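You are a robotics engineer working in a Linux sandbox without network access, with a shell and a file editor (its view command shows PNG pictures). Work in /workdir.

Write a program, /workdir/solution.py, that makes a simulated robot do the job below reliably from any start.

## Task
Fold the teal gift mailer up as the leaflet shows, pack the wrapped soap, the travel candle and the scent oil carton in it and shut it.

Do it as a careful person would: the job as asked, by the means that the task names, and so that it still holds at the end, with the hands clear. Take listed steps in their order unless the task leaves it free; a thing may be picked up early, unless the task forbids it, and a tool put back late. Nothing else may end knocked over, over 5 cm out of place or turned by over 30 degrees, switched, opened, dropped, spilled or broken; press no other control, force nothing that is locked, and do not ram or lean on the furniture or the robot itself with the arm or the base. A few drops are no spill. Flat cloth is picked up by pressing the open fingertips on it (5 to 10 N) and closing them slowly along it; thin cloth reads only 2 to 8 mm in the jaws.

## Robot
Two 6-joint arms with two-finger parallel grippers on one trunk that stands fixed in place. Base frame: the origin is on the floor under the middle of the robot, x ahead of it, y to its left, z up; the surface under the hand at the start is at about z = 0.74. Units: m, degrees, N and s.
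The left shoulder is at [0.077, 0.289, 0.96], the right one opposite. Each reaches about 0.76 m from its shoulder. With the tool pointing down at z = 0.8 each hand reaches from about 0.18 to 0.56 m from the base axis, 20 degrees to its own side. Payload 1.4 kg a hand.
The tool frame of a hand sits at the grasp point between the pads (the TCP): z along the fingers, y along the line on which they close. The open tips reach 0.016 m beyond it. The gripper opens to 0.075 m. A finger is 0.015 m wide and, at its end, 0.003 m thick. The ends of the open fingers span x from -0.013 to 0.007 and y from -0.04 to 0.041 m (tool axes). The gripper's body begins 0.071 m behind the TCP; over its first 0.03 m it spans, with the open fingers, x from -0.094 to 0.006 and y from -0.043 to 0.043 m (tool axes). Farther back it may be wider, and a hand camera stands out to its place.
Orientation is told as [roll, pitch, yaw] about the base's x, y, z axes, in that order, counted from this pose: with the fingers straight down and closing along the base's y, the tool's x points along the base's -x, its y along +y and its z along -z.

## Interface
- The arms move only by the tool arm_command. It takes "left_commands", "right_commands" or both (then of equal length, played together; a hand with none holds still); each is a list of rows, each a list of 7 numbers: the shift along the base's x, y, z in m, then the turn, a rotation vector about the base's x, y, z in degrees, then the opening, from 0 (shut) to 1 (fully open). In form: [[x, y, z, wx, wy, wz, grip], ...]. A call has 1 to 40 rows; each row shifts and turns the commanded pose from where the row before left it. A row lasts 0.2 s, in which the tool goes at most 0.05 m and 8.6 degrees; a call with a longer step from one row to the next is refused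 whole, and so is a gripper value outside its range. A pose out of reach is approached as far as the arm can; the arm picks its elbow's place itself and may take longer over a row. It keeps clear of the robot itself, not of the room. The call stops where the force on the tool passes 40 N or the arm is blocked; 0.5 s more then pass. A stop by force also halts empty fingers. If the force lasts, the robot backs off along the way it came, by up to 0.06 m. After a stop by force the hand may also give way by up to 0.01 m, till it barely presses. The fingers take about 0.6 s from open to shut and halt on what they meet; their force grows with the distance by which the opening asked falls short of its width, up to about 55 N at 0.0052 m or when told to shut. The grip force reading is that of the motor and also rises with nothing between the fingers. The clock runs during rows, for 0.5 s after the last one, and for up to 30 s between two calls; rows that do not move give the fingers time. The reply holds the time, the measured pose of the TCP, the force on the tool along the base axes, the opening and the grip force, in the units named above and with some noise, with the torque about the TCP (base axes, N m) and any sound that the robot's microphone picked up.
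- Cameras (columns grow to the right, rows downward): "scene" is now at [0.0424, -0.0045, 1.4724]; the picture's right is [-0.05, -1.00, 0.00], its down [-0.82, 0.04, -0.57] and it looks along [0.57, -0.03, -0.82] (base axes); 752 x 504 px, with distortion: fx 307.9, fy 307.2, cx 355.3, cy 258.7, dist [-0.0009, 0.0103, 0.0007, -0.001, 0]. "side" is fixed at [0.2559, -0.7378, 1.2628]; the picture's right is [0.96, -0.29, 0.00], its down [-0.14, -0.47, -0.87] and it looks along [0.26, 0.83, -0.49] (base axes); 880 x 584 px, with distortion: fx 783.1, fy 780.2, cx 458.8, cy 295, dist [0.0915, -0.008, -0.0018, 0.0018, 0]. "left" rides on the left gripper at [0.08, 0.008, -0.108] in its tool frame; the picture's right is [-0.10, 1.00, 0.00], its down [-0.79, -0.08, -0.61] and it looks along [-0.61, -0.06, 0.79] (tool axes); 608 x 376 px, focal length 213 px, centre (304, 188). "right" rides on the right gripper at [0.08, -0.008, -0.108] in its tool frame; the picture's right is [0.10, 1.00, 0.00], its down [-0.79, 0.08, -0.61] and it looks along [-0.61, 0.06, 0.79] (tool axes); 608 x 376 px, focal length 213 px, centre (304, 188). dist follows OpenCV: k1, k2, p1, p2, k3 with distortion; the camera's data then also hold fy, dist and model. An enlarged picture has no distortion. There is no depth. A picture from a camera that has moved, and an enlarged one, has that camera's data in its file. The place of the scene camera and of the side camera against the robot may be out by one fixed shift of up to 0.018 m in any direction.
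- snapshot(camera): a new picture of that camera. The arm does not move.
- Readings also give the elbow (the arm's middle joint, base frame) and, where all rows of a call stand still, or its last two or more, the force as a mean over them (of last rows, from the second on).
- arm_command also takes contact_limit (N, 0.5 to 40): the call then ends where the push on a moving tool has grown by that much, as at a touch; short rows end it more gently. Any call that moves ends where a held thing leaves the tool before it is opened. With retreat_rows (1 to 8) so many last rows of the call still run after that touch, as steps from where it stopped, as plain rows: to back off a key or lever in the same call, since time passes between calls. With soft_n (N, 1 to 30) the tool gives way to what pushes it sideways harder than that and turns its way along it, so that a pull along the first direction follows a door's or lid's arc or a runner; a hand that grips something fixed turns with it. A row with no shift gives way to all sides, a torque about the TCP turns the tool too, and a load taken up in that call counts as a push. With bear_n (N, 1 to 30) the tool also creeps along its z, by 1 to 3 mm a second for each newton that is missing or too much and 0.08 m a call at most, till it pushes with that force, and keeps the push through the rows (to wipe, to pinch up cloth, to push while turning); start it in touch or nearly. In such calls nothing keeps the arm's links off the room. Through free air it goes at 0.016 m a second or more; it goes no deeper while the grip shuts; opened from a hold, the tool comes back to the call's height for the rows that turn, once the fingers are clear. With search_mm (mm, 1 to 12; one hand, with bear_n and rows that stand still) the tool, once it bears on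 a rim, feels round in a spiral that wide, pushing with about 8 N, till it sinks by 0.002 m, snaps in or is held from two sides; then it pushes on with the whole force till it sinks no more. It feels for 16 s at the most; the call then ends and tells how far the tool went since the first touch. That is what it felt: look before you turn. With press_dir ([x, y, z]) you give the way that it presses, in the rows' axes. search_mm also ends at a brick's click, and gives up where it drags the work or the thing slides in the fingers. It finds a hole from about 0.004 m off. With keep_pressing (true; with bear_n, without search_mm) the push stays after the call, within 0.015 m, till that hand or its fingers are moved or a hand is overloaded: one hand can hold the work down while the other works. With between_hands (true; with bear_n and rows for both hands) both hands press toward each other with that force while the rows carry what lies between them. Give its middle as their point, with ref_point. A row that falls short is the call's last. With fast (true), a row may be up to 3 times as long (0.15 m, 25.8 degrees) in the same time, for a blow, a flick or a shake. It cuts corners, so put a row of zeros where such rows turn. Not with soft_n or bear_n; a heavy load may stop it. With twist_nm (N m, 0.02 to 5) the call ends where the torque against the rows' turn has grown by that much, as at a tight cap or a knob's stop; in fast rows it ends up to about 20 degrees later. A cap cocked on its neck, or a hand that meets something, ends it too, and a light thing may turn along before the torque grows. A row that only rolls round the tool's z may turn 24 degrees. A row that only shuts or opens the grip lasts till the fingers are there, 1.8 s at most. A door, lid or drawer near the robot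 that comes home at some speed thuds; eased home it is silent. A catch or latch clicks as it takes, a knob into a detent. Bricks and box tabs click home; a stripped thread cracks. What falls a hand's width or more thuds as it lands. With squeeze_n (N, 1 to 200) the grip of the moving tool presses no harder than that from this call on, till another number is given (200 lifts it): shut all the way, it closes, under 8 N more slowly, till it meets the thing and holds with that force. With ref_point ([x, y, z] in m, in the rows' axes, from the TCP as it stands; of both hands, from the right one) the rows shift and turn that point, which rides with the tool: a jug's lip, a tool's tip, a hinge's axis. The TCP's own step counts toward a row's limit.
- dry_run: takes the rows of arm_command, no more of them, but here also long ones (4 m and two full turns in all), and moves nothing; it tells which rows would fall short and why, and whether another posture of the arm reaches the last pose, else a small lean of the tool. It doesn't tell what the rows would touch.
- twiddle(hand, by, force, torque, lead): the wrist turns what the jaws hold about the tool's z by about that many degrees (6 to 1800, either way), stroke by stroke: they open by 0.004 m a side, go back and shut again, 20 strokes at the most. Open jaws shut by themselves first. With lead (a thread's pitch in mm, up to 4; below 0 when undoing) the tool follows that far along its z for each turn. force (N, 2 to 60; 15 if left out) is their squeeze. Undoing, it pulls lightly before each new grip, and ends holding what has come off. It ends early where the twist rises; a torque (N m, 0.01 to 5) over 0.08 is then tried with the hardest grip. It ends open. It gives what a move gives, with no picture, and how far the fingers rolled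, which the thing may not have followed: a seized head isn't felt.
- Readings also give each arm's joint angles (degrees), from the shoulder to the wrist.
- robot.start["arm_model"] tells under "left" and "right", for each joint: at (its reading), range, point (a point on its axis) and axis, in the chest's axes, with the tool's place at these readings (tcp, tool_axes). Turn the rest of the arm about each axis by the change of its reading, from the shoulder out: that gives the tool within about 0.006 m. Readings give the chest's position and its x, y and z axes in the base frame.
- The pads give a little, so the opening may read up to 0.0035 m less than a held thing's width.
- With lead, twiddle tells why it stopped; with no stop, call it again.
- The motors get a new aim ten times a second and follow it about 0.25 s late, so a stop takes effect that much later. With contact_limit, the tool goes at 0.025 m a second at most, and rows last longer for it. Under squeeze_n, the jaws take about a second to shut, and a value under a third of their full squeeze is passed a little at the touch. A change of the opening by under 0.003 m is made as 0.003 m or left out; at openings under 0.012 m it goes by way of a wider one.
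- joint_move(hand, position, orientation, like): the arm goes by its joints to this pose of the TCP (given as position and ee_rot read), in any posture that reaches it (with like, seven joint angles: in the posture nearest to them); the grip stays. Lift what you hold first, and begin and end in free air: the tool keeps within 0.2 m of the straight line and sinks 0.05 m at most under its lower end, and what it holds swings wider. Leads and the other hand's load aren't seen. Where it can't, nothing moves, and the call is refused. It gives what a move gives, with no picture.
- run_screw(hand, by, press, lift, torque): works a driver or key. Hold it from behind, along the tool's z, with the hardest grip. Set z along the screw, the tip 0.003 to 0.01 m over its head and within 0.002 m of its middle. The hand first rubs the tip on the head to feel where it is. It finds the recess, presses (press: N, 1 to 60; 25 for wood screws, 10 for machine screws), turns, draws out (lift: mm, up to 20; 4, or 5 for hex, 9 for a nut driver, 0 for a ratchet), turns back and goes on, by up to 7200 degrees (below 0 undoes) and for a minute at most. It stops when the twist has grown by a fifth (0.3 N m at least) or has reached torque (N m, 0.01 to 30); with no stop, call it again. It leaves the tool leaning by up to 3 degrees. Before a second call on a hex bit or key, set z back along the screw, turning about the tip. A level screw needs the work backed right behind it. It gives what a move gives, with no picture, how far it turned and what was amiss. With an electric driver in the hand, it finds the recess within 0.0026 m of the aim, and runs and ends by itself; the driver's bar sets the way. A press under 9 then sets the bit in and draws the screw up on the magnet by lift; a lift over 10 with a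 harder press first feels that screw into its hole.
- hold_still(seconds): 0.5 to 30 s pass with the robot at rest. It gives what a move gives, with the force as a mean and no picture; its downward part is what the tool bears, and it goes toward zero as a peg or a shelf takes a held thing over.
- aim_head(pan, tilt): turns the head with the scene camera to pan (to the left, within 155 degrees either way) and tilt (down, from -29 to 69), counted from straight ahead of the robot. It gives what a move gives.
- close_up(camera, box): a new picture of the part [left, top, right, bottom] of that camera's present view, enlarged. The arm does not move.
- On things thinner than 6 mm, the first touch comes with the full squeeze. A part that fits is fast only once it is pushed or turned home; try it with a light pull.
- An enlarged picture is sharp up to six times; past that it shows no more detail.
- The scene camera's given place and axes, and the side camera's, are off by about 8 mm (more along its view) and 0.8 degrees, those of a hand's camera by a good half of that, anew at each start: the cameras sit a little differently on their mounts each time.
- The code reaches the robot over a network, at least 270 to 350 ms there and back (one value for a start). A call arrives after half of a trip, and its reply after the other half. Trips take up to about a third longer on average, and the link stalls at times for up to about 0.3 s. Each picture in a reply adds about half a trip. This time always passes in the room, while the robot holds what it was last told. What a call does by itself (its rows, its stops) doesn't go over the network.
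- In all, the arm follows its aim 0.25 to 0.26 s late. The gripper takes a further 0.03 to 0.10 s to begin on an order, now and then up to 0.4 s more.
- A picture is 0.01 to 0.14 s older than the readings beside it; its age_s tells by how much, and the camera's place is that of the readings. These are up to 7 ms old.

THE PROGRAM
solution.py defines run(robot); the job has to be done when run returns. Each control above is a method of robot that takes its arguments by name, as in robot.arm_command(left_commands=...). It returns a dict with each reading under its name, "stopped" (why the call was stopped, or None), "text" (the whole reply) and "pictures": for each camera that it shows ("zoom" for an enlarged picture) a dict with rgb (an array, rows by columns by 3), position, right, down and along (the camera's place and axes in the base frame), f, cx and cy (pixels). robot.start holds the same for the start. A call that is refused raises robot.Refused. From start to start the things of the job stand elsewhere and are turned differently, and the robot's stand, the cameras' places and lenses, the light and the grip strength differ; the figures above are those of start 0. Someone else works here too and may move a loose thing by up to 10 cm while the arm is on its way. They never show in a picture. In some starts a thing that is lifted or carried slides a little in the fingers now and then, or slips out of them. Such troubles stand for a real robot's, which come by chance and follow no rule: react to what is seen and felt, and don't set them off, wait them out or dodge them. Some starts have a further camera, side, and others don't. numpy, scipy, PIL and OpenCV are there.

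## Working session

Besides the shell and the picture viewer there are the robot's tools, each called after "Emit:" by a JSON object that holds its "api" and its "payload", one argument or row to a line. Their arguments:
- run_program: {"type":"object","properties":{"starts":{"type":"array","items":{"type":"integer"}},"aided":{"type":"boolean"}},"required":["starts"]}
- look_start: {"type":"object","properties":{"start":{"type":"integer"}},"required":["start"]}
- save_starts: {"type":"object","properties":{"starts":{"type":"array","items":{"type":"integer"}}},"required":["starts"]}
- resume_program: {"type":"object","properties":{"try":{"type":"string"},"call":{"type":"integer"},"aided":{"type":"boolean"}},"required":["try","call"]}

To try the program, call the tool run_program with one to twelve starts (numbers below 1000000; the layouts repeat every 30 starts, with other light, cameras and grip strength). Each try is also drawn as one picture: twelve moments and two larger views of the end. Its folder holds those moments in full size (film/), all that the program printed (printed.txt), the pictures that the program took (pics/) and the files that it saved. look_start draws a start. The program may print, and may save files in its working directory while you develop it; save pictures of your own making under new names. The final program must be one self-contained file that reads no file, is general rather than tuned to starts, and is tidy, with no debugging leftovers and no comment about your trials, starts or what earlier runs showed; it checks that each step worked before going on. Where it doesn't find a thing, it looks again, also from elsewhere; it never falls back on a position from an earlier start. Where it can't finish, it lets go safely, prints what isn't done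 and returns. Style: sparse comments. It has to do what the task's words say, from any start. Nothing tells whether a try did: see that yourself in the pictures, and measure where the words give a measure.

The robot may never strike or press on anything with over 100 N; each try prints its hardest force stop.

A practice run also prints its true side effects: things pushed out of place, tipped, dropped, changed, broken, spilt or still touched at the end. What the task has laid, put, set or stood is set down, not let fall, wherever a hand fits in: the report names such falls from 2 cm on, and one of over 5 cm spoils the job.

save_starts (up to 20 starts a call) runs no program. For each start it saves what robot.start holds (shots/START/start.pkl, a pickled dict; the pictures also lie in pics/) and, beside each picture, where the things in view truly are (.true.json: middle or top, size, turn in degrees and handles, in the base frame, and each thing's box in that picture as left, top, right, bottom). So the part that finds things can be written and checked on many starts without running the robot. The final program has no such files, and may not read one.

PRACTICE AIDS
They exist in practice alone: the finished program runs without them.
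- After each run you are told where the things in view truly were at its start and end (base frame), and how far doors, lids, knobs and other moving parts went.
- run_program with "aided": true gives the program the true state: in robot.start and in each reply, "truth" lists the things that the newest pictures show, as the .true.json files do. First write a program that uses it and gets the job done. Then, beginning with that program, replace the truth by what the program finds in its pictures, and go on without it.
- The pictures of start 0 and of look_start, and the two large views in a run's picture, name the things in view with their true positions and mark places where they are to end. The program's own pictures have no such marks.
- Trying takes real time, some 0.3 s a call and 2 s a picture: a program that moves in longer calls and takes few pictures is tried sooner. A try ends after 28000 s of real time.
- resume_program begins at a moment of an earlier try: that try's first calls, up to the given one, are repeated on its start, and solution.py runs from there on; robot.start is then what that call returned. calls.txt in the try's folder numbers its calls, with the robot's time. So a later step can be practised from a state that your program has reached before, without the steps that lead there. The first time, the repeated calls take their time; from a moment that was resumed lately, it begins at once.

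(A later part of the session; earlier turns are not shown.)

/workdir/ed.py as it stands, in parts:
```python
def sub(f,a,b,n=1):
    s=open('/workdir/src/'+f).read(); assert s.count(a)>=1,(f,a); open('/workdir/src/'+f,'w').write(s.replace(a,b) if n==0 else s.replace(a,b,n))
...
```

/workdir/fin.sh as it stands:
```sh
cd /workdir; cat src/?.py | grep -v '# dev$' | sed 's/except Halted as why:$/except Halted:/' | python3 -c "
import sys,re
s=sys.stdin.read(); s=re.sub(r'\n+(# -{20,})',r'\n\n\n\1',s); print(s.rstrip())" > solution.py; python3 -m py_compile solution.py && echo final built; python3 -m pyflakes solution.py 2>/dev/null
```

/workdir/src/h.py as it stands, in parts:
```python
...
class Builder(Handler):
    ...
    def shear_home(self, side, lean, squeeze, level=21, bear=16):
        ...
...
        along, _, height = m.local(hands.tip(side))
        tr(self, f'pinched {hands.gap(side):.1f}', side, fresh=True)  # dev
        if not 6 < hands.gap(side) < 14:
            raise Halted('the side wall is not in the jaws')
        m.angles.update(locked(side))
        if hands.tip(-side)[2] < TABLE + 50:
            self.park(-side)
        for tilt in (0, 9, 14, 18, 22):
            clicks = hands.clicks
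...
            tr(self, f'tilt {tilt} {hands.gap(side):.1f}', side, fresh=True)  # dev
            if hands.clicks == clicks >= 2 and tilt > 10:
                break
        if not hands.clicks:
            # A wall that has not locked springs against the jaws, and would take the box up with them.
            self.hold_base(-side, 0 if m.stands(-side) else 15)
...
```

Emit:
{"api": "resume_program", "payload": {
  "try": "110_start259",
  "call": 217,
  "aided": true
}}

```text
start 259: the program ran to its end; ended at 625 s after 36 calls; force stops 0; side effects: none; picture: runs/116_start259/film.png
truly, at the start (base frame, m): teal gift mailer middle [0.44, 0.225, 0.741], turned -78.0 degrees; wrapped soap middle [0.534, -0.101, 0.759], turned 95.0 degrees; teal gift mailer inside top [0.443, 0.226, 0.743], turned -78.0 degrees; travel candle middle [0.444, -0.1, 0.761], turned 92.0 degrees; scent oil carton middle [0.359, -0.109, 0.761], turned 87.0 degrees; teal gift mailer front wall middle [0.36, 0.207, 0.741], turned to 0.0 degrees (shut 90.0, open 0.0); gift goods board middle [0.444, -0.104, 0.744], turned 92.0 degrees; teal gift mailer left front ear middle [0.337, 0.318, 0.741], turned to -0.0 degrees (shut 90.0, open 0.0); teal gift mailer right front ear middle [0.386, 0.097, 0.741], turned to -0.0 degrees (shut 90.0, open 0.0); teal gift mailer left outer wall middle [0.413, 0.343, 0.741], turned to -0.0 degrees (shut 90.0, open 0.0); teal gift mailer left wall top middle [0.407, 0.373, 0.741], turned to 0.0 degrees (shut 90.0, open 0.0); teal gift mailer right outer wall middle [0.466, 0.107, 0.741], turned to -0.0 degrees (shut 90.0, open 0.0); teal gift mailer right inner wall middle [0.479, 0.047, 0.741], turned to 0.0 degrees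 (shut 90.0, open 0.0); teal gift mailer back wall middle [0.519, 0.243, 0.741], turned to -0.0 degrees (shut 90.0, open 0.0); teal gift mailer left inner wall middle [0.4, 0.403, 0.741], turned to 0.0 degrees (shut 90.0, open 0.0); teal gift mailer right wall top middle [0.472, 0.077, 0.741], turned to 0.0 degrees (shut 90.0, open 0.0)
truly, at the end (base frame, m): teal gift mailer middle [0.387, 0.16, 0.742], turned -77.0 degrees; wrapped soap middle [0.534, -0.101, 0.759], turned 95.0 degrees; teal gift mailer inside top [0.39, 0.161, 0.743], turned -77.0 degrees; travel candle middle [0.444, -0.099, 0.761], turned 92.0 degrees; scent oil carton middle [0.359, -0.109, 0.761], turned 87.0 degrees; teal gift mailer left inner wall middle [0.347, 0.337, 0.748], turned to 13.7 degrees (shut 90.0, open 0.0); teal gift mailer left lid wing middle [0.418, 0.271, 0.85], turned to 9.6 degrees (shut 90.0, open 0.0); teal gift mailer left wall top middle [0.354, 0.308, 0.742], turned to 0.4 degrees (shut 90.0, open 0.0); teal gift mailer left front ear middle [0.3, 0.255, 0.767], turned to -21.4 degrees (shut 90.0, open 0.0); teal gift mailer left outer wall middle [0.36, 0.278, 0.742], turned to -0.0 degrees (shut 90.0, open 0.0); teal gift mailer left back ear middle [0.42, 0.283, 0.767], turned to -11.1 degrees (shut 90.0, open 0.0); teal gift mailer tuck flap middle [0.445, 0.173, 0.925], turned to -0.0 degrees (shut 90.0, open 0.0); teal gift mailer lid middle [0.443, 0.172, 0.849], turned to 0.4 degrees (shut 90.0, open 0.0); teal gift mailer front wall middle [0.333, 0.148, 0.769], turned to 87.7 degrees (shut 90.0, open 0.0); teal gift mailer back wall middle [0.44, 0.172, 0.769], turned to 87.7 degrees (shut 90.0, open 0.0); gift goods board middle [0.444, -0.104,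 0.744], turned 92.0 degrees
truly, parts that move: teal gift mailer front wall turns from 90 (shut) to 0 (open) degrees: 0 at the start, 0 to 87.7 on the way, 87.7 at the end; teal gift mailer left front ear turns from 90 (shut) to 0 (open) degrees: -0 at the start, -21.4 to -0 on the way, -21.4 at the end; teal gift mailer right front ear turns from 90 (shut) to 0 (open) degrees: -0 at the start, -0 to 90 on the way, 89.5 at the end; teal gift mailer left outer wall turns from 90 (shut) to 0 (open) degrees: -0 at the start, -0 to 0.1 on the way, -0 at the end; teal gift mailer left wall top turns from 90 (shut) to 0 (open) degrees: 0 at the start, 0 to 0.4 on the way, 0.4 at the end; teal gift mailer right outer wall turns from 90 (shut) to 0 (open) degrees: -0 at the start, -0 to 90.5 on the way, 89.6 at the end; teal gift mailer right inner wall turns from 90 (shut) to 0 (open) degrees: 0 at the start, 0 to 119.4 on the way, 101.5 at the end; teal gift mailer back wall turns from 90 (shut) to 0 (open) degrees: -0 at the start, -0 to 87.7 on the way, 87.7 at the end
  look 168 [378.2 167.1  10.5] 0.86/364 front=81 back=80 lid=4 Lfrea=-20 Lbaea=-12 Lto=3 Lin=12 Lwi=11 Rfrea=76 Rbaea=59 Rou=50 Rto=46 Rin=71 | off [-17.8   9.1  -0.5] 
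  down 1.0 31.1 r:[ -6. -81.  35.] F[ 0.8 -0.1 -1.2] | front=81 back=82 Lfrea=-21 Lbaea=-11 Lin=14 Lwi=11 Rfrea=89 Rbaea=89 Rou=87 Rto=50 Rin=94 | [396. 158.  11.] 
  pinched 8.7 r:[ -5. -91.  32.] F[-0.1 -0.2  0.2] | Rfrea=90 Rbaea=90 Rou=90 Rto=60 Rin=119 | [396. 158.  11.] 
  tilt 0 8.2 r:[ -8. -87.  29.] F[ -0.4  -0.8 -23.5] | Rto=62 Rin=118 | [395. 157.  11.] 
  tilt 9 10.9 r:[ -9. -87.  29.] F[ -0.8  -9.1 -19.6] | Rto=68 Rin=112 | [395. 157.  11.] 
  tilt 14 12.9 r:[-10. -87.  29.] F[ -0.8  -9.  -18.9] | front=82 Rto=72 Rin=108 | [395. 157.  11.] 
  tilt 18 15.1 r:[-10. -89.  29.] F[ -0.9  -8.7 -18.2] | Rto=76 Rin=104 | [395. 157.  11.] 
  tilt 22 17.2 r:[-10. -90.  29.] F[ -0.8  -8.4 -17.6] | Rto=79 Rin=101 | [395. 157.  11.] 
  ! 193 arm_command None ['heard: click, click']
  ease 0.65 18.4 r:[ -8. -92.  30.] F[ -0.2  -5.9 -10.6] | front=83 | [395. 157.  11.] 
  ease 0.35 18.9 r:[ -9. -93.  29.] F[ 0.1 -3.6 -4.6] |  | [395. 157.  11.] 
  ease 0.15 19.4 r:[ -8. -94.  29.] F[-0.  -2.  -0.7] | front=85 | [395. 157.  11.] 
  loose 38.4 r:[-11. -97.  25.] F[-0.   0.   0.6] | front=87 Rou=90 Rto=78 | [395. 157.  11.] 
  look 203 [369.1 168.6  12.4] 0.81/313 front=87 back=87 lid=1 Lwi=8 Rfrea=90 Rbaea=90 Rou=89 Rto=82 Rin=108 | off [-17.9   8.6  -0.6] 
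== end call 203 t=625
END front=88 back=88 Lfrea=-21 Lbaea=-11 Lin=14 Lwi=10 Rfrea=90 Rbaea=90 Rou=90 Rto=78 Rin=102
```

```bash
cd /workdir && python3 - <<'E'
from ed import *
sub('h.py','for tilt in (0, 9, 14, 18, 22):','for tilt in (0, 9, 14, 18, 22, 26):')
E
sh fin.sh && python3 lint.py; cp solution.py final_117.py; rm -rf src_117; cp -r src src_117; diff final_106.py solution.py
```

```text
final built
31a32,35
> class Crowded(Halted):
>     """A move was cut short because the arms would have met."""
> 
> 
299c303
<                 raise Halted(trouble)
---
>                 raise (Crowded if 'other arm' in trouble else Halted)(trouble)
835a840,844
>     def lean_away(self, side):
>         """Tilt a hand about its fingertip, away from the other arm."""
>         tip, rot = self.hands.pose(side)
>         self.hands.move({side: Way(tip, turn(EX, -12 * side) @ rot, self.hands.gaps[side])}, step=15)
> 
837c846
<         self.hands.carrying = False
---
>         self.hands.carrying = crowded = False
841a851,852
>                 if crowded:
>                     self.lean_away(side)
845c856,857
<             except Halted:
---
>             except Halted as trouble:
>                 crowded = isinstance(trouble, Crowded)
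1382c1394
<     def shearing(self, side, lean, tilt, along=-5.0, height=17.0, squeeze=36.0):
---
>     def shearing(self, side, lean, tilt, along=-5.0, height=17.0, squeeze=36.0, bear=16.0):
1387c1399
<                    -16 * EZ, m.way(side * squeeze * 35 * min(1, tilt / 3), 0, 0))
---
>                    -bear * EZ, m.way(side * squeeze * 35 * min(1, tilt / 3), 0, 0))
1392c1404
<     def hold_base(self, side):
---
>     def hold_base(self, side, wider=0):
1395c1407,1408
<         spots = [(m.at(75 * sin(back) / cos(back) - 46, out * side, CARD), m.rot @ posture(back, aside * side))
---
>         spots = [(m.at(75 * sin(back) / cos(back) - 46, out * side, CARD),
>                   m.rot @ posture(back, (aside + wider) * side))
1399c1412
<     def shear_home(self, side, lean, squeeze):
---
>     def shear_home(self, side, lean, squeeze, level=21, bear=16):
1403,1404c1416,1417
<             hands.move({side: self.astride(side, lean, 32, 21, down)}, step=6, rest=1)
<             high = m.local(hands.tip(side))[2] - 21
---
>             hands.move({side: self.astride(side, lean, 32, level, down)}, step=6, rest=1)
>             high = m.local(hands.tip(side))[2] - level
1408,1409c1421,1422
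<         hands.move({side: [self.astride(side, lean, gap, 21, 1) for gap in (28, 24, 20, 16)]}, step=6)
<         hands.move({side: self.astride(side, lean, 9, 21, 1).but(gap=0)}, squeeze_n=squeeze, rest=5)
---
>         hands.move({side: [self.astride(side, lean, gap, level, 1) for gap in (28, 24, 20, 16)]}, step=6)
>         hands.move({side: self.astride(side, lean, 9, level, 1).but(gap=0)}, squeeze_n=squeeze, rest=5)
1416c1429
<         for tilt in (0, 9, 14, 18, 22):
---
>         for tilt in (0, 9, 14, 18, 22, 26):
1418c1431
<             hands.move({side: self.shearing(side, lean, tilt, along, height, squeeze)}, step=5, rest=1)
---
>             hands.move({side: self.shearing(side, lean, tilt, along, height, squeeze, bear)}, step=5, rest=1)
1423c1436
<             self.hold_base(-side)
---
>             self.hold_base(-side, 0 if m.stands(-side) else 15)
1426c1439
<             way = self.shearing(side, lean, tilt, along, height, (share + 0.1) * squeeze)
---
>             way = self.shearing(side, lean, tilt, along, height, (share + 0.1) * squeeze, bear)
1492a1506,1507
>             self.hands.move({side: self.astride(side, lean, 33, 33, 2, 1)}, step=5)
>             self.shear_home(side, lean, 36)
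1493a1509
>             # The tabs of a curled wall start further from their slots, which takes a higher and harder pinch.
1495,1496c1511
<         self.hands.move({side: self.astride(side, lean, 33, 33, 2, 1)}, step=5)
<         self.shear_home(side, lean, 36)
---
>             self.shear_home(side, lean, 55, 37, 24)
1969c1984
<             if min(angles['front'], angles['back']) < 81 and side == RIGHT:
---
>             if min(angles['front'], angles['back']) < 81 and angles['outer', RIGHT] < 20:
```

Emit:
{"api": "run_program", "payload": {
  "starts": [280,281,282,283,284,285,286,287,288,289]
}}

```text
start 280: the program ran to its end; ended at 1158 s after 492 calls; force stops 0; side effects: none; picture: runs/117_start280/film.png
truly, at the start (base frame, m): teal gift mailer middle [0.322, 0.096, 0.741], turned -50.0 degrees; wrapped soap middle [0.399, -0.338, 0.759], turned 22.0 degrees; teal gift mailer inside top [0.325, 0.099, 0.743], turned -50.0 degrees; travel candle middle [0.373, -0.252, 0.761], turned 19.0 degrees; scent oil carton middle [0.339, -0.174, 0.761], turned 14.0 degrees; teal gift mailer front wall middle [0.26, 0.044, 0.741], turned to 0.0 degrees (shut 90.0, open 0.0); teal gift mailer back wall middle [0.385, 0.148, 0.741], turned to -0.0 degrees (shut 90.0, open 0.0); teal gift mailer right outer wall middle [0.4, 0.003, 0.741], turned to -0.0 degrees (shut 90.0, open 0.0); teal gift mailer left outer wall middle [0.245, 0.189, 0.741], turned to -0.0 degrees (shut 90.0, open 0.0); teal gift mailer right front ear middle [0.333, -0.042, 0.741], turned to -0.0 degrees (shut 90.0, open 0.0); teal gift mailer right back ear middle [0.457, 0.06, 0.741], turned to 0.0 degrees (shut 90.0, open 0.0); teal gift mailer left front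 ear middle [0.188, 0.132, 0.741], turned to -0.0 degrees (shut 90.0, open 0.0); teal gift mailer right wall top middle [0.419, -0.021, 0.741], turned to 0.0 degrees (shut 90.0, open 0.0); teal gift mailer left back ear middle [0.312, 0.235, 0.741], turned to 0.0 degrees (shut 90.0, open 0.0); teal gift mailer left wall top middle [0.225, 0.213, 0.741], turned to -0.0 degrees (shut 90.0, open 0.0); teal gift mailer lid middle [0.447, 0.199, 0.741], turned to -0.0 degrees (shut 90.0, open 0.0)
truly, at the end (base frame, m): teal gift mailer middle [0.421, 0.092, 0.741], turned -86.0 degrees; wrapped soap middle [0.424, 0.05, 0.753], turned 5.0 degrees; teal gift mailer inside top [0.425, 0.093, 0.743], turned -86.0 degrees; travel candle middle [0.437, 0.106, 0.755], turned 16.0 degrees; scent oil carton middle [0.418, 0.147, 0.755], turned 6.0 degrees; gift goods board middle [0.37, -0.253, 0.744], turned 19.0 degrees; teal gift mailer left front ear middle [0.384, 0.18, 0.768], turned to 89.5 degrees (shut 90.0, open 0.0); teal gift mailer left wall top middle [0.415, 0.182, 0.796], turned to 93.3 degrees (shut 90.0, open 0.0); teal gift mailer left outer wall middle [0.415, 0.186, 0.769], turned to 89.5 degrees (shut 90.0, open 0.0); teal gift mailer left inner wall middle [0.415, 0.178, 0.769], turned to 85.9 degrees (shut 90.0, open 0.0); teal gift mailer left lid wing middle [0.416, 0.173, 0.774], turned to 94.3 degrees (shut 90.0, open 0.0); teal gift mailer left back ear middle [0.445, 0.184, 0.767], turned to 89.5 degrees (shut 90.0, open 0.0); teal gift mailer front wall middle [0.367, 0.089, 0.769], turned to 89.1 degrees (shut 90.0, open 0.0); teal gift mailer tuck flap middle [0.37, 0.089, 0.768], turned to 88.3 degrees (shut 90.0, open 0.0); teal gift mailer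 lid middle [0.421, 0.092, 0.794], turned to 91.2 degrees (shut 90.0, open 0.0)
truly, parts that move: teal gift mailer front wall turns from 90 (shut) to 0 (open) degrees: 0 at the start, 0 to 148.9 on the way, 89.1 at the end; teal gift mailer back wall turns from 90 (shut) to 0 (open) degrees: -0 at the start, -0 to 147.5 on the way, 91.3 at the end; teal gift mailer right outer wall turns from 90 (shut) to 0 (open) degrees: -0 at the start, -0.1 to 90.7 on the way, 89.5 at the end; teal gift mailer left outer wall turns from 90 (shut) to 0 (open) degrees: -0 at the start, -0.1 to 90.5 on the way, 89.5 at the end; teal gift mailer right front ear turns from 90 (shut) to 0 (open) degrees: -0 at the start, -32.8 to 169.7 on the way, 89.5 at the end; teal gift mailer right back ear turns from 90 (shut) to 0 (open) degrees: 0 at the start, -23.6 to 163.1 on the way, 89.5 at the end; teal gift mailer left front ear turns from 90 (shut) to 0 (open) degrees: -0 at the start, -32.8 to 153.2 on the way, 89.5 at the end; teal gift mailer right wall top turns from 90 (shut) to 0 (open) degrees: 0 at the start, -0.1 to 94.7 on the way, 93.5 at the end
The mailer is folded, packed and shut.

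start 281: the program ran to its end; ended at 1210 s after 521 calls; force stops 0; side effects: none; picture: runs/117_start281/film.png
truly, at the start (base frame, m): teal gift mailer middle [0.363, 0.286, 0.741], turned -64.0 degrees; wrapped soap middle [0.519, -0.092, 0.759], turned 105.0 degrees; teal gift mailer inside top [0.367, 0.288, 0.743], turned -64.0 degrees; travel candle middle [0.43, -0.108, 0.761], turned 102.0 degrees; scent oil carton middle [0.348, -0.133, 0.761], turned 97.0 degrees; teal gift mailer front wall middle [0.29, 0.251, 0.741], turned to 0.0 degrees (shut 90.0, open 0.0); teal gift mailer right front ear middle [0.34, 0.149, 0.741], turned to -0.0 degrees (shut 90.0, open 0.0); teal gift mailer right outer wall middle [0.416, 0.177, 0.741], turned to -0.0 degrees (shut 90.0, open 0.0); teal gift mailer left front ear middle [0.242, 0.354, 0.741], turned to -0.0 degrees (shut 90.0, open 0.0); teal gift mailer right wall top middle [0.429, 0.149, 0.741], turned to 0.0 degrees (shut 90.0, open 0.0); teal gift mailer back wall middle [0.437, 0.322, 0.741], turned to -0.0 degrees (shut 90.0, open 0.0); teal gift mailer left outer wall middle [0.311, 0.395, 0.741], turned to -0.0 degrees (shut 90.0, open 0.0); teal gift mailer right back ear middle [0.485, 0.219, 0.741], turned to 0.0 degrees (shut 90.0, open 0.0); teal gift mailer right inner wall middle [0.442, 0.122, 0.741], turned to 0.0 degrees (shut 90.0, open 0.0); teal gift mailer left wall top middle [0.297, 0.423, 0.741], turned to 0.0 degrees (shut 90.0, open 0.0); teal gift mailer left back ear middle [0.386, 0.423, 0.741], turned to 0.0 degrees (shut 90.0, open 0.0)
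truly, at the end (base frame, m): teal gift mailer middle [0.423, 0.112, 0.741], turned -87.0 degrees; wrapped soap middle [0.425, 0.069, 0.753], turned 5.0 degrees; teal gift mailer inside top [0.427, 0.112, 0.743], turned -87.0 degrees; travel candle middle [0.439, 0.124, 0.755], turned 81.0 degrees; scent oil carton middle [0.422, 0.167, 0.755], turned 6.0 degrees; teal gift mailer left front ear middle [0.387, 0.2, 0.768], turned to 89.5 degrees (shut 90.0, open 0.0); teal gift mailer left wall top middle [0.418, 0.202, 0.796], turned to 91.8 degrees (shut 90.0, open 0.0); teal gift mailer left outer wall middle [0.418, 0.205, 0.769], turned to 89.5 degrees (shut 90.0, open 0.0); teal gift mailer left inner wall middle [0.418, 0.198, 0.769], turned to 87.5 degrees (shut 90.0, open 0.0); teal gift mailer left lid wing middle [0.419, 0.191, 0.774], turned to 97.1 degrees (shut 90.0, open 0.0); teal gift mailer left back ear middle [0.448, 0.204, 0.767], turned to 89.5 degrees (shut 90.0, open 0.0); teal gift mailer front wall middle [0.369, 0.109, 0.769], turned to 89.2 degrees (shut 90.0, open 0.0); teal gift mailer tuck flap middle [0.372, 0.109, 0.768], turned to 88.1 degrees (shut 90.0, open 0.0); teal gift mailer lid middle [0.424, 0.112, 0.794], turned to 91.4 degrees (shut 90.0, open 0.0); gift goods board middle [0.431, -0.111, 0.744], turned 102.0 degrees; teal gift mailer back wall middle [0.477, 0.115, 0.769], turned to 91.1 degrees (shut 90.0, open 0.0)
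truly, parts that move: teal gift mailer front wall turns from 90 (shut) to 0 (open) degrees: 0 at the start, 0 to 149.1 on the way, 89.2 at the end; teal gift mailer right front ear turns from 90 (shut) to 0 (open) degrees: -0 at the start, -33.8 to 166.4 on the way, 89.5 at the end; teal gift mailer right outer wall turns from 90 (shut) to 0 (open) degrees: -0 at the start, -0.1 to 90.5 on the way, 89.5 at the end; teal gift mailer left front ear turns from 90 (shut) to 0 (open) degrees: -0 at the start, -33.8 to 152.2 on the way, 89.5 at the end; teal gift mailer right wall top turns from 90 (shut) to 0 (open) degrees: 0 at the start, 0 to 94.9 on the way, 93.7 at the end; teal gift mailer back wall turns from 90 (shut) to 0 (open) degrees: -0 at the start, -0 to 150.5 on the way, 91.1 at the end; teal gift mailer left outer wall turns from 90 (shut) to 0 (open) degrees: -0 at the start, -0.2 to 90.5 on the way, 89.5 at the end; teal gift mailer right back ear turns from 90 (shut) to 0 (open) degrees: 0 at the start, -33.2 to 161.7 on the way, 89.5 at the end
The mailer is folded, packed and shut.

start 282: the program ran to its end; ended at 1175 s after 489 calls; force stops 0; side effects: none; picture: runs/117_start282/film.png
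truly, at the start (base frame, m): teal gift mailer middle [0.502, 0.259, 0.741], turned -84.0 degrees; wrapped soap middle [0.529, -0.028, 0.759], turned -139.0 degrees; teal gift mailer inside top [0.506, 0.259, 0.743], turned -84.0 degrees; travel candle middle [0.581, -0.102, 0.761], turned -142.0 degrees; scent oil carton middle [0.639, -0.164, 0.761], turned -147.0 degrees; teal gift mailer front wall middle [0.421, 0.251, 0.741], turned to 0.0 degrees (shut 90.0, open 0.0); teal gift mailer right front ear middle [0.433, 0.138, 0.741], turned to -0.0 degrees (shut 90.0, open 0.0); teal gift mailer left front ear middle [0.412, 0.364, 0.741], turned to -0.0 degrees (shut 90.0, open 0.0); teal gift mailer right outer wall middle [0.514, 0.138, 0.741], turned to -0.0 degrees (shut 90.0, open 0.0); teal gift mailer right wall top middle [0.517, 0.108, 0.741], turned to 0.0 degrees (shut 90.0, open 0.0); teal gift mailer left outer wall middle [0.491, 0.379, 0.741], turned to -0.0 degrees (shut 90.0, open 0.0); teal gift mailer right inner wall middle [0.52, 0.077, 0.741], turned to 0.0 degrees (shut 90.0, open 0.0); teal gift mailer left wall top middle [0.488, 0.41, 0.741], turned to 0.0 degrees (shut 90.0, open 0.0); teal gift mailer back wall middle [0.584, 0.267, 0.741], turned to -0.0 degrees (shut 90.0, open 0.0); teal gift mailer right back ear middle [0.593, 0.153, 0.741], turned to 0.0 degrees (shut 90.0, open 0.0); teal gift mailer left inner wall middle [0.485, 0.44, 0.741], turned to 0.0 degrees (shut 90.0, open 0.0)
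truly, at the end (base frame, m): teal gift mailer middle [0.419, 0.128, 0.741], turned -88.0 degrees; wrapped soap middle [0.423, 0.08, 0.753], turned -178.0 degrees; teal gift mailer inside top [0.423, 0.128, 0.743], turned -88.0 degrees; travel candle middle [0.436, 0.141, 0.755], turned -161.0 degrees; scent oil carton middle [0.42, 0.182, 0.755], turned -175.0 degrees; teal gift mailer left wall top middle [0.415, 0.218, 0.796], turned to 92.9 degrees (shut 90.0, open 0.0); teal gift mailer left front ear middle [0.385, 0.217, 0.768], turned to 89.5 degrees (shut 90.0, open 0.0); teal gift mailer left outer wall middle [0.415, 0.222, 0.769], turned to 89.5 degrees (shut 90.0, open 0.0); teal gift mailer left inner wall middle [0.415, 0.215, 0.769], turned to 86.4 degrees (shut 90.0, open 0.0); teal gift mailer left lid wing middle [0.416, 0.21, 0.774], turned to 90.6 degrees (shut 90.0, open 0.0); teal gift mailer left back ear middle [0.445, 0.22, 0.767], turned to 89.5 degrees (shut 90.0, open 0.0); teal gift mailer front wall middle [0.365, 0.126, 0.769], turned to 89.1 degrees (shut 90.0, open 0.0); teal gift mailer tuck flap middle [0.368, 0.126, 0.768], turned to 88.3 degrees (shut 90.0, open 0.0); teal gift mailer lid middle [0.419, 0.128, 0.794], turned to 91.2 degrees (shut 90.0, open 0.0); teal gift mailer back wall middle [0.472, 0.13, 0.769], turned to 91.3 degrees (shut 90.0, open 0.0)
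truly, parts that move: teal gift mailer front wall turns from 90 (shut) to 0 (open) degrees: 0 at the start, 0 to 149.2 on the way, 89.1 at the end; teal gift mailer right front ear turns from 90 (shut) to 0 (open) degrees: -0 at the start, -34.1 to 171.9 on the way, 89.5 at the end; teal gift mailer left front ear turns from 90 (shut) to 0 (open) degrees: -0 at the start, -34.1 to 151.6 on the way, 89.5 at the end; teal gift mailer right outer wall turns from 90 (shut) to 0 (open) degrees: -0 at the start, -0.1 to 91.5 on the way, 89.5 at the end; teal gift mailer right wall top turns from 90 (shut) to 0 (open) degrees: 0 at the start, 0 to 93 on the way, 89.6 at the end; teal gift mailer left outer wall turns from 90 (shut) to 0 (open) degrees: -0 at the start, -0.1 to 90.5 on the way, 89.5 at the end; teal gift mailer right inner wall turns from 90 (shut) to 0 (open) degrees: 0 at the start, 0 to 110.7 on the way, 89.6 at the end; teal gift mailer left wall top turns from 90 (shut) to 0 (open) degrees: 0 at the start, 0 to 98.4 on the way, 92.9 at the end
The mailer is folded, packed and shut.

start 283: the program ran to its end; ended at 1091 s after 472 calls; force stops 1, the hardest at 40 N; side effects: none; picture: runs/117_start283/film.png
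truly, at the start (base frame, m): teal gift mailer middle [0.455, 0.121, 0.741], turned -61.0 degrees; wrapped soap middle [0.646, -0.224, 0.759], turned 114.0 degrees; teal gift mailer inside top [0.459, 0.123, 0.743], turned -61.0 degrees; travel candle middle [0.56, -0.252, 0.761], turned 111.0 degrees; scent oil carton middle [0.483, -0.288, 0.761], turned 106.0 degrees; teal gift mailer front wall middle [0.384, 0.082, 0.741], turned to 0.0 degrees (shut 90.0, open 0.0); teal gift mailer left front ear middle [0.33, 0.182, 0.741], turned to -0.0 degrees (shut 90.0, open 0.0); teal gift mailer left outer wall middle [0.397, 0.227, 0.741], turned to -0.0 degrees (shut 90.0, open 0.0); teal gift mailer left wall top middle [0.382, 0.254, 0.741], turned to 0.0 degrees (shut 90.0, open 0.0); teal gift mailer right front ear middle [0.44, -0.017, 0.741], turned to -0.0 degrees (shut 90.0, open 0.0); teal gift mailer left inner wall middle [0.367, 0.281, 0.741], turned to 0.0 degrees (shut 90.0, open 0.0); teal gift mailer right outer wall middle [0.514, 0.015, 0.741], turned to -0.0 degrees (shut 90.0, open 0.0); teal gift mailer back wall middle [0.527, 0.161, 0.741], turned to -0.0 degrees (shut 90.0, open 0.0); teal gift mailer left back ear middle [0.471, 0.259, 0.741], turned to 0.0 degrees (shut 90.0, open 0.0); teal gift mailer right wall top middle [0.529, -0.012, 0.741], turned to 0.0 degrees (shut 90.0, open 0.0); teal gift mailer right back ear middle [0.581, 0.061, 0.741], turned to 0.0 degrees (shut 90.0, open 0.0)
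truly, at the end (base frame, m): teal gift mailer middle [0.415, 0.048, 0.741], turned -90.0 degrees; wrapped soap middle [0.417, 0.008, 0.753], turned -180.0 degrees; teal gift mailer inside top [0.419, 0.048, 0.743], turned -90.0 degrees; travel candle middle [0.432, 0.063, 0.755], turned 105.0 degrees; scent oil carton middle [0.417, 0.106, 0.755], turned -179.0 degrees; teal gift mailer left front ear middle [0.385, 0.139, 0.768], turned to 89.5 degrees (shut 90.0, open 0.0); teal gift mailer left wall top middle [0.416, 0.138, 0.796], turned to 92.9 degrees (shut 90.0, open 0.0); gift goods board middle [0.561, -0.256, 0.744], turned 111.0 degrees; teal gift mailer left outer wall middle [0.416, 0.142, 0.769], turned to 89.5 degrees (shut 90.0, open 0.0); teal gift mailer left inner wall middle [0.416, 0.135, 0.769], turned to 86.4 degrees (shut 90.0, open 0.0); teal gift mailer left lid wing middle [0.416, 0.13, 0.774], turned to 90.8 degrees (shut 90.0, open 0.0); teal gift mailer left back ear middle [0.446, 0.138, 0.767], turned to 89.5 degrees (shut 90.0, open 0.0); teal gift mailer right front ear middle [0.384, -0.042, 0.768], turned to 89.5 degrees (shut 90.0, open 0.0); teal gift mailer right wall top middle [0.415, -0.042, 0.796], turned to 93.4 degrees (shut 90.0, open 0.0); teal gift mailer right outer wall middle [0.415, -0.045, 0.769], turned to 89.5 degrees (shut 90.0, open 0.0); teal gift mailer right inner wall middle [0.415, -0.038, 0.769], turned to 85.9 degrees (shut 90.0, open 0.0)
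truly, parts that move: teal gift mailer front wall turns from 90 (shut) to 0 (open) degrees: 0 at the start, 0 to 148.4 on the way, 89.2 at the end; teal gift mailer left front ear turns from 90 (shut) to 0 (open) degrees: -0 at the start, -31.5 to 151.6 on the way, 89.5 at the end; teal gift mailer left outer wall turns from 90 (shut) to 0 (open) degrees: -0 at the start, -0.1 to 90.5 on the way, 89.5 at the end; teal gift mailer left wall top turns from 90 (shut) to 0 (open) degrees: 0 at the start, -0.1 to 98.2 on the way, 92.9 at the end; teal gift mailer right front ear turns from 90 (shut) to 0 (open) degrees: -0 at the start, -31.5 to 171.9 on the way, 89.5 at the end; teal gift mailer left inner wall turns from 90 (shut) to 0 (open) degrees: 0 at the start, 0 to 100.2 on the way, 86.4 at the end; teal gift mailer right outer wall turns from 90 (shut) to 0 (open) degrees: -0 at the start, -0.1 to 90.9 on the way, 89.5 at the end; teal gift mailer back wall turns from 90 (shut) to 0 (open) degrees: -0 at the start, -0.1 to 148.1 on the way, 91.3 at the end
The mailer is folded, packed and shut.

start 284: the program ran to its end; ended at 63 s after 46 calls; force stops 0; side effects: none; picture: runs/117_start284/film.png
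truly, at the start (base frame, m): teal gift mailer middle [0.284, 0.31, 0.741], turned -82.0 degrees; wrapped soap middle [0.442, -0.076, 0.759], turned 136.0 degrees; teal gift mailer inside top [0.287, 0.31, 0.743], turned -82.0 degrees; travel candle middle [0.374, -0.135, 0.761], turned 133.0 degrees; scent oil carton middle [0.317, -0.198, 0.761], turned 128.0 degrees; gift goods board middle [0.377, -0.138, 0.744], turned 133.0 degrees; teal gift mailer right inner wall middle [0.309, 0.129, 0.741], turned to 0.0 degrees (shut 90.0, open 0.0); teal gift mailer back wall middle [0.364, 0.321, 0.741], turned to -0.0 degrees (shut 90.0, open 0.0); teal gift mailer right wall top middle [0.304, 0.159, 0.741], turned to 0.0 degrees (shut 90.0, open 0.0); teal gift mailer right outer wall middle [0.3, 0.19, 0.741], turned to -0.0 degrees (shut 90.0, open 0.0); teal gift mailer right back ear middle [0.379, 0.208, 0.741], turned to 0.0 degrees (shut 90.0, open 0.0); teal gift mailer front wall middle [0.203, 0.298, 0.741], turned to 0.0 degrees (shut 90.0, open 0.0); teal gift mailer right front ear middle [0.22, 0.186, 0.741], turned to -0.0 degrees (shut 90.0, open 0.0); teal gift mailer lid middle [0.443, 0.332, 0.741], turned to -0.0 degrees (shut 90.0, open 0.0); teal gift mailer left outer wall middle [0.267, 0.43, 0.741], turned to -0.0 degrees (shut 90.0, open 0.0); teal gift mailer left back ear middle [0.347, 0.433, 0.741], turned to 0.0 degrees (shut 90.0, open 0.0)
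truly, at the end (base frame, m): teal gift mailer middle [0.284, 0.31, 0.741], turned -82.0 degrees; wrapped soap middle [0.442, -0.076, 0.759], turned 136.0 degrees; teal gift mailer inside top [0.287, 0.31, 0.743], turned -82.0 degrees; travel candle middle [0.374, -0.135, 0.761], turned 133.0 degrees; scent oil carton middle [0.317, -0.198, 0.761], turned 128.0 degrees; teal gift mailer left outer wall middle [0.267, 0.43, 0.741], turned to -0.0 degrees (shut 90.0, open 0.0); teal gift mailer left wall top middle [0.263, 0.46, 0.741], turned to 0.0 degrees (shut 90.0, open 0.0); teal gift mailer left inner wall middle [0.259, 0.49, 0.741], turned to 0.0 degrees (shut 90.0, open 0.0); teal gift mailer left front ear middle [0.189, 0.411, 0.741], turned to -0.0 degrees (shut 90.0, open 0.0); teal gift mailer left back ear middle [0.347, 0.433, 0.741], turned to 0.0 degrees (shut 90.0, open 0.0); teal gift mailer front wall middle [0.203, 0.298, 0.741], turned to 0.0 degrees (shut 90.0, open 0.0); teal gift mailer back wall middle [0.364, 0.321, 0.741], turned to -0.0 degrees (shut 90.0, open 0.0); teal gift mailer left lid wing middle [0.43, 0.433, 0.741], turned to 0.0 degrees (shut 90.0, open 0.0); teal gift mailer lid middle [0.443, 0.332, 0.741], turned to -0.0 degrees (shut 90.0, open 0.0); teal gift mailer right outer wall middle [0.3, 0.19, 0.741], turned to -0.0 degrees (shut 90.0, open 0.0); teal gift mailer right front ear middle [0.22, 0.186, 0.741], turned to -0.0 degrees (shut 90.0, open 0.0)
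truly, parts that move: teal gift mailer right inner wall turns from 90 (shut) to 0 (open) degrees: 0 at the start, 0 to 0 on the way, 0 at the end; teal gift mailer back wall turns from 90 (shut) to 0 (open) degrees: -0 at the start, -0 to -0 on the way, -0 at the end; teal gift mailer right wall top turns from 90 (shut) to 0 (open) degrees: 0 at the start, 0 to 0 on the way, 0 at the end; teal gift mailer right outer wall turns from 90 (shut) to 0 (open) degrees: -0 at the start, -0 to -0 on the way, -0 at the end; teal gift mailer right back ear turns from 90 (shut) to 0 (open) degrees: 0 at the start, 0 to 0 on the way, 0 at the end; teal gift mailer front wall turns from 90 (shut) to 0 (open) degrees: 0 at the start, 0 to 0 on the way, 0 at the end; teal gift mailer right front ear turns from 90 (shut) to 0 (open) degrees: -0 at the start, -0 to -0 on the way, -0 at the end; teal gift mailer lid turns from 90 (shut) to 0 (open) degrees: -0 at the start, -0 to -0 on the way, -0 at the end
Not done: the mailer is not folded, not packed, not shut (the arms could not be calibrated).

start 285: the program ran to its end; ended at 1130 s after 474 calls; force stops 0; side effects: none; picture: runs/117_start285/film.png
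truly, at the start (base frame, m): teal gift mailer middle [0.451, 0.075, 0.741], turned -51.0 degrees; wrapped soap middle [0.499, -0.248, 0.759], turned -85.0 degrees; teal gift mailer inside top [0.454, 0.078, 0.743], turned -51.0 degrees; travel candle middle [0.589, -0.248, 0.761], turned -88.0 degrees; scent oil carton middle [0.673, -0.238, 0.761], turned -93.0 degrees; teal gift mailer left front ear middle [0.317, 0.113, 0.741], turned to -0.0 degrees (shut 90.0, open 0.0); teal gift mailer left outer wall middle [0.374, 0.169, 0.741], turned to -0.0 degrees (shut 90.0, open 0.0); teal gift mailer front wall middle [0.388, 0.024, 0.741], turned to 0.0 degrees (shut 90.0, open 0.0); teal gift mailer left wall top middle [0.355, 0.193, 0.741], turned to 0.0 degrees (shut 90.0, open 0.0); teal gift mailer left inner wall middle [0.336, 0.216, 0.741], turned to 0.0 degrees (shut 90.0, open 0.0); teal gift mailer left back ear middle [0.441, 0.214, 0.741], turned to 0.0 degrees (shut 90.0, open 0.0); teal gift mailer back wall middle [0.514, 0.127, 0.741], turned to -0.0 degrees (shut 90.0, open 0.0); teal gift mailer right front ear middle [0.461, -0.063, 0.741], turned to -0.0 degrees (shut 90.0, open 0.0); teal gift mailer right outer wall middle [0.527, -0.018, 0.741], turned to -0.0 degrees (shut 90.0, open 0.0); teal gift mailer left lid wing middle [0.512, 0.257, 0.741], turned to 0.0 degrees (shut 90.0, open 0.0); teal gift mailer right wall top middle [0.547, -0.042, 0.741], turned to 0.0 degrees (shut 90.0, open 0.0)
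truly, at the end (base frame, m): teal gift mailer middle [0.434, 0.101, 0.741], turned -85.0 degrees; wrapped soap middle [0.436, 0.057, 0.753], turned 7.0 degrees; teal gift mailer inside top [0.438, 0.101, 0.743], turned -85.0 degrees; travel candle middle [0.448, 0.116, 0.755], turned -86.0 degrees; scent oil carton middle [0.427, 0.156, 0.755], turned -171.0 degrees; teal gift mailer left wall top middle [0.425, 0.191, 0.797], turned to 88.8 degrees (shut 90.0, open 0.0); teal gift mailer left front ear middle [0.394, 0.188, 0.768], turned to 89.5 degrees (shut 90.0, open 0.0); teal gift mailer left outer wall middle [0.425, 0.194, 0.769], turned to 89.5 degrees (shut 90.0, open 0.0); teal gift mailer left inner wall middle [0.425, 0.187, 0.77], turned to 90.5 degrees (shut 90.0, open 0.0); teal gift mailer left lid wing middle [0.426, 0.182, 0.774], turned to 90.5 degrees (shut 90.0, open 0.0); teal gift mailer left back ear middle [0.455, 0.193, 0.767], turned to 89.5 degrees (shut 90.0, open 0.0); teal gift mailer front wall middle [0.379, 0.096, 0.769], turned to 89.1 degrees (shut 90.0, open 0.0); teal gift mailer tuck flap middle [0.382, 0.096, 0.768], turned to 88.3 degrees (shut 90.0, open 0.0); teal gift mailer lid middle [0.434, 0.101, 0.794], turned to 91.2 degrees (shut 90.0, open 0.0); gift goods board middle [0.588, -0.244, 0.744], turned -88.0 degrees
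truly, parts that move: teal gift mailer left front ear turns from 90 (shut) to 0 (open) degrees: -0 at the start, -33.3 to 151.9 on the way, 89.5 at the end; teal gift mailer left outer wall turns from 90 (shut) to 0 (open) degrees: -0 at the start, -0.1 to 90.5 on the way, 89.5 at the end; teal gift mailer front wall turns from 90 (shut) to 0 (open) degrees: 0 at the start, 0 to 148.8 on the way, 89.1 at the end; teal gift mailer left wall top turns from 90 (shut) to 0 (open) degrees: 0 at the start, 0 to 98.3 on the way, 88.8 at the end; teal gift mailer left inner wall turns from 90 (shut) to 0 (open) degrees: 0 at the start, 0 to 107.1 on the way, 90.5 at the end; teal gift mailer left back ear turns from 90 (shut) to 0 (open) degrees: 0 at the start, -25.5 to 170.5 on the way, 89.5 at the end; teal gift mailer back wall turns from 90 (shut) to 0 (open) degrees: -0 at the start, -0.1 to 148.2 on the way, 91.3 at the end; teal gift mailer right front ear turns from 90 (shut) to 0 (open) degrees: -0 at the start, -33.3 to 167 on the way, 89.5 at the end
The mailer is folded, packed and shut.

start 286: the program ran to its end; ended at 1342 s after 570 calls; force stops 0; side effects: none; picture: runs/117_start286/film.png
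truly, at the start (base frame, m): teal gift mailer middle [0.33, 0.225, 0.741], turned -98.0 degrees; wrapped soap middle [0.274, -0.272, 0.759], turned -13.0 degrees; teal gift mailer inside top [0.334, 0.224, 0.743], turned -98.0 degrees; travel candle middle [0.303, -0.187, 0.761], turned -16.0 degrees; scent oil carton middle [0.32, -0.103, 0.761], turned -21.0 degrees; teal gift mailer right outer wall middle [0.312, 0.105, 0.741], turned to -0.0 degrees (shut 90.0, open 0.0); gift goods board middle [0.299, -0.186, 0.744], turned -16.0 degrees; teal gift mailer right wall top middle [0.308, 0.074, 0.741], turned to 0.0 degrees (shut 90.0, open 0.0); teal gift mailer right front ear middle [0.234, 0.124, 0.741], turned to -0.0 degrees (shut 90.0, open 0.0); teal gift mailer right inner wall middle [0.303, 0.044, 0.741], turned to 0.0 degrees (shut 90.0, open 0.0); teal gift mailer right back ear middle [0.393, 0.101, 0.741], turned to 0.0 degrees (shut 90.0, open 0.0); teal gift mailer front wall middle [0.25, 0.236, 0.741], turned to 0.0 degrees (shut 90.0, open 0.0); teal gift mailer back wall middle [0.411, 0.213, 0.741], turned to -0.0 degrees (shut 90.0, open 0.0); teal gift mailer right lid wing middle [0.476, 0.1, 0.741], turned to 0.0 degrees (shut 90.0, open 0.0); teal gift mailer lid middle [0.49, 0.201, 0.741], turned to -0.0 degrees (shut 90.0, open 0.0); teal gift mailer left outer wall middle [0.348, 0.344, 0.741], turned to -0.0 degrees (shut 90.0, open 0.0)
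truly, at the end (base frame, m): teal gift mailer middle [0.438, 0.113, 0.741], turned -90.0 degrees; wrapped soap middle [0.433, 0.067, 0.753], turned 1.0 degrees; teal gift mailer inside top [0.442, 0.113, 0.743], turned -90.0 degrees; travel candle middle [0.454, 0.126, 0.755], turned -71.0 degrees; scent oil carton middle [0.438, 0.168, 0.755], turned 2.0 degrees; gift goods board middle [0.302, -0.197, 0.744], turned -20.0 degrees; teal gift mailer left front ear middle [0.407, 0.203, 0.768], turned to 89.5 degrees (shut 90.0, open 0.0); teal gift mailer left wall top middle [0.438, 0.203, 0.796], turned to 91.8 degrees (shut 90.0, open 0.0); teal gift mailer left outer wall middle [0.438, 0.206, 0.769], turned to 89.5 degrees (shut 90.0, open 0.0); teal gift mailer left inner wall middle [0.438, 0.199, 0.769], turned to 87.5 degrees (shut 90.0, open 0.0); teal gift mailer left lid wing middle [0.439, 0.194, 0.774], turned to 91.9 degrees (shut 90.0, open 0.0); teal gift mailer left back ear middle [0.468, 0.203, 0.767], turned to 89.5 degrees (shut 90.0, open 0.0); teal gift mailer front wall middle [0.384, 0.112, 0.769], turned to 89.3 degrees (shut 90.0, open 0.0); teal gift mailer tuck flap middle [0.387, 0.112, 0.768], turned to 88.0 degrees (shut 90.0, open 0.0); teal gift mailer lid middle [0.439, 0.113, 0.794], turned to 91.5 degrees (shut 90.0, open 0.0)
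truly, parts that move: teal gift mailer right outer wall turns from 90 (shut) to 0 (open) degrees: -0 at the start, -0.1 to 90.5 on the way, 89.5 at the end; teal gift mailer right wall top turns from 90 (shut) to 0 (open) degrees: 0 at the start, 0 to 98.1 on the way, 92.7 at the end; teal gift mailer right front ear turns from 90 (shut) to 0 (open) degrees: -0 at the start, -55.9 to 169.3 on the way, 89.5 at the end; teal gift mailer right inner wall turns from 90 (shut) to 0 (open) degrees: 0 at the start, 0 to 111.2 on the way, 86.6 at the end; teal gift mailer right back ear turns from 90 (shut) to 0 (open) degrees: 0 at the start, -32.8 to 165.3 on the way, 89.5 at the end; teal gift mailer front wall turns from 90 (shut) to 0 (open) degrees: 0 at the start, 0 to 155.1 on the way, 89.3 at the end; teal gift mailer back wall turns from 90 (shut) to 0 (open) degrees: -0 at the start, -0.1 to 150.4 on the way, 91.1 at the end; teal gift mailer right lid wing turns from 90 (shut) to 0 (open) degrees: 0 at the start, 0 to 172 on the way, 89.5 at the end
The mailer is folded, packed and shut.

start 287: the program ran to its end; ended at 1200 s after 509 calls; force stops 0; side effects: none; picture: runs/117_start287/film.png
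truly, at the start (base frame, m): teal gift mailer middle [0.478, 0.293, 0.741], turned -77.0 degrees; wrapped soap middle [0.421, -0.127, 0.759], turned -79.0 degrees; teal gift mailer inside top [0.482, 0.294, 0.743], turned -77.0 degrees; travel candle middle [0.51, -0.118, 0.761], turned -82.0 degrees; scent oil carton middle [0.594, -0.1, 0.761], turned -87.0 degrees; teal gift mailer front wall middle [0.399, 0.274, 0.741], turned to 0.0 degrees (shut 90.0, open 0.0); teal gift mailer right front ear middle [0.427, 0.164, 0.741], turned to -0.0 degrees (shut 90.0, open 0.0); teal gift mailer left front ear middle [0.374, 0.385, 0.741], turned to -0.0 degrees (shut 90.0, open 0.0); teal gift mailer right outer wall middle [0.507, 0.175, 0.741], turned to -0.0 degrees (shut 90.0, open 0.0); teal gift mailer right wall top middle [0.514, 0.145, 0.741], turned to 0.0 degrees (shut 90.0, open 0.0); teal gift mailer right inner wall middle [0.521, 0.116, 0.741], turned to 0.0 degrees (shut 90.0, open 0.0); teal gift mailer left outer wall middle [0.45, 0.411, 0.741], turned to -0.0 degrees (shut 90.0, open 0.0); teal gift mailer back wall middle [0.558, 0.312, 0.741], turned to -0.0 degrees (shut 90.0, open 0.0); teal gift mailer right back ear middle [0.583, 0.201, 0.741], turned to 0.0 degrees (shut 90.0, open 0.0); teal gift mailer left wall top middle [0.443, 0.441, 0.741], turned to 0.0 degrees (shut 90.0, open 0.0); teal gift mailer left inner wall middle [0.436, 0.47, 0.741], turned to 0.0 degrees (shut 90.0, open 0.0)
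truly, at the end (base frame, m): teal gift mailer middle [0.415, 0.09, 0.741], turned -86.0 degrees; wrapped soap middle [0.421, 0.044, 0.753], turned -176.0 degrees; teal gift mailer inside top [0.419, 0.09, 0.743], turned -86.0 degrees; travel candle middle [0.432, 0.102, 0.755], turned -98.0 degrees; scent oil carton middle [0.415, 0.143, 0.755], turned -174.0 degrees; teal gift mailer left wall top middle [0.409, 0.18, 0.796], turned to 91.7 degrees (shut 90.0, open 0.0); teal gift mailer left front ear middle [0.378, 0.177, 0.768], turned to 89.5 degrees (shut 90.0, open 0.0); teal gift mailer left outer wall middle [0.408, 0.183, 0.769], turned to 89.5 degrees (shut 90.0, open 0.0); teal gift mailer left inner wall middle [0.409, 0.176, 0.769], turned to 87.6 degrees (shut 90.0, open 0.0); teal gift mailer left lid wing middle [0.41, 0.171, 0.774], turned to 91.7 degrees (shut 90.0, open 0.0); teal gift mailer left back ear middle [0.438, 0.182, 0.767], turned to 89.5 degrees (shut 90.0, open 0.0); teal gift mailer front wall middle [0.361, 0.086, 0.769], turned to 89.3 degrees (shut 90.0, open 0.0); teal gift mailer tuck flap middle [0.364, 0.086, 0.768], turned to 88.0 degrees (shut 90.0, open 0.0); teal gift mailer lid middle [0.416, 0.09, 0.794], turned to 91.5 degrees (shut 90.0, open 0.0); teal gift mailer back wall middle [0.468, 0.093, 0.769], turned to 91.0 degrees (shut 90.0, open 0.0)
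truly, parts that move: teal gift mailer front wall turns from 90 (shut) to 0 (open) degrees: 0 at the start, 0 to 150.7 on the way, 89.3 at the end; teal gift mailer right front ear turns from 90 (shut) to 0 (open) degrees: -0 at the start, -39.5 to 162.9 on the way, 89.5 at the end; teal gift mailer left front ear turns from 90 (shut) to 0 (open) degrees: -0 at the start, -39.5 to 153 on the way, 89.5 at the end; teal gift mailer right outer wall turns from 90 (shut) to 0 (open) degrees: -0 at the start, -0.1 to 90.5 on the way, 89.5 at the end; teal gift mailer right wall top turns from 90 (shut) to 0 (open) degrees: 0 at the start, -0.3 to 94.7 on the way, 92.1 at the end; teal gift mailer right inner wall turns from 90 (shut) to 0 (open) degrees: 0 at the start, 0 to 110.8 on the way, 87.1 at the end; teal gift mailer left outer wall turns from 90 (shut) to 0 (open) degrees: -0 at the start, -0.1 to 90.5 on the way, 89.5 at the end; teal gift mailer back wall turns from 90 (shut) to 0 (open) degrees: -0 at the start, -0 to 148.4 on the way, 91 at the end
The mailer is folded, packed and shut.

start 288: the program ran to its end; ended at 1081 s after 458 calls; force stops 0; side effects: none; picture: runs/117_start288/film.png
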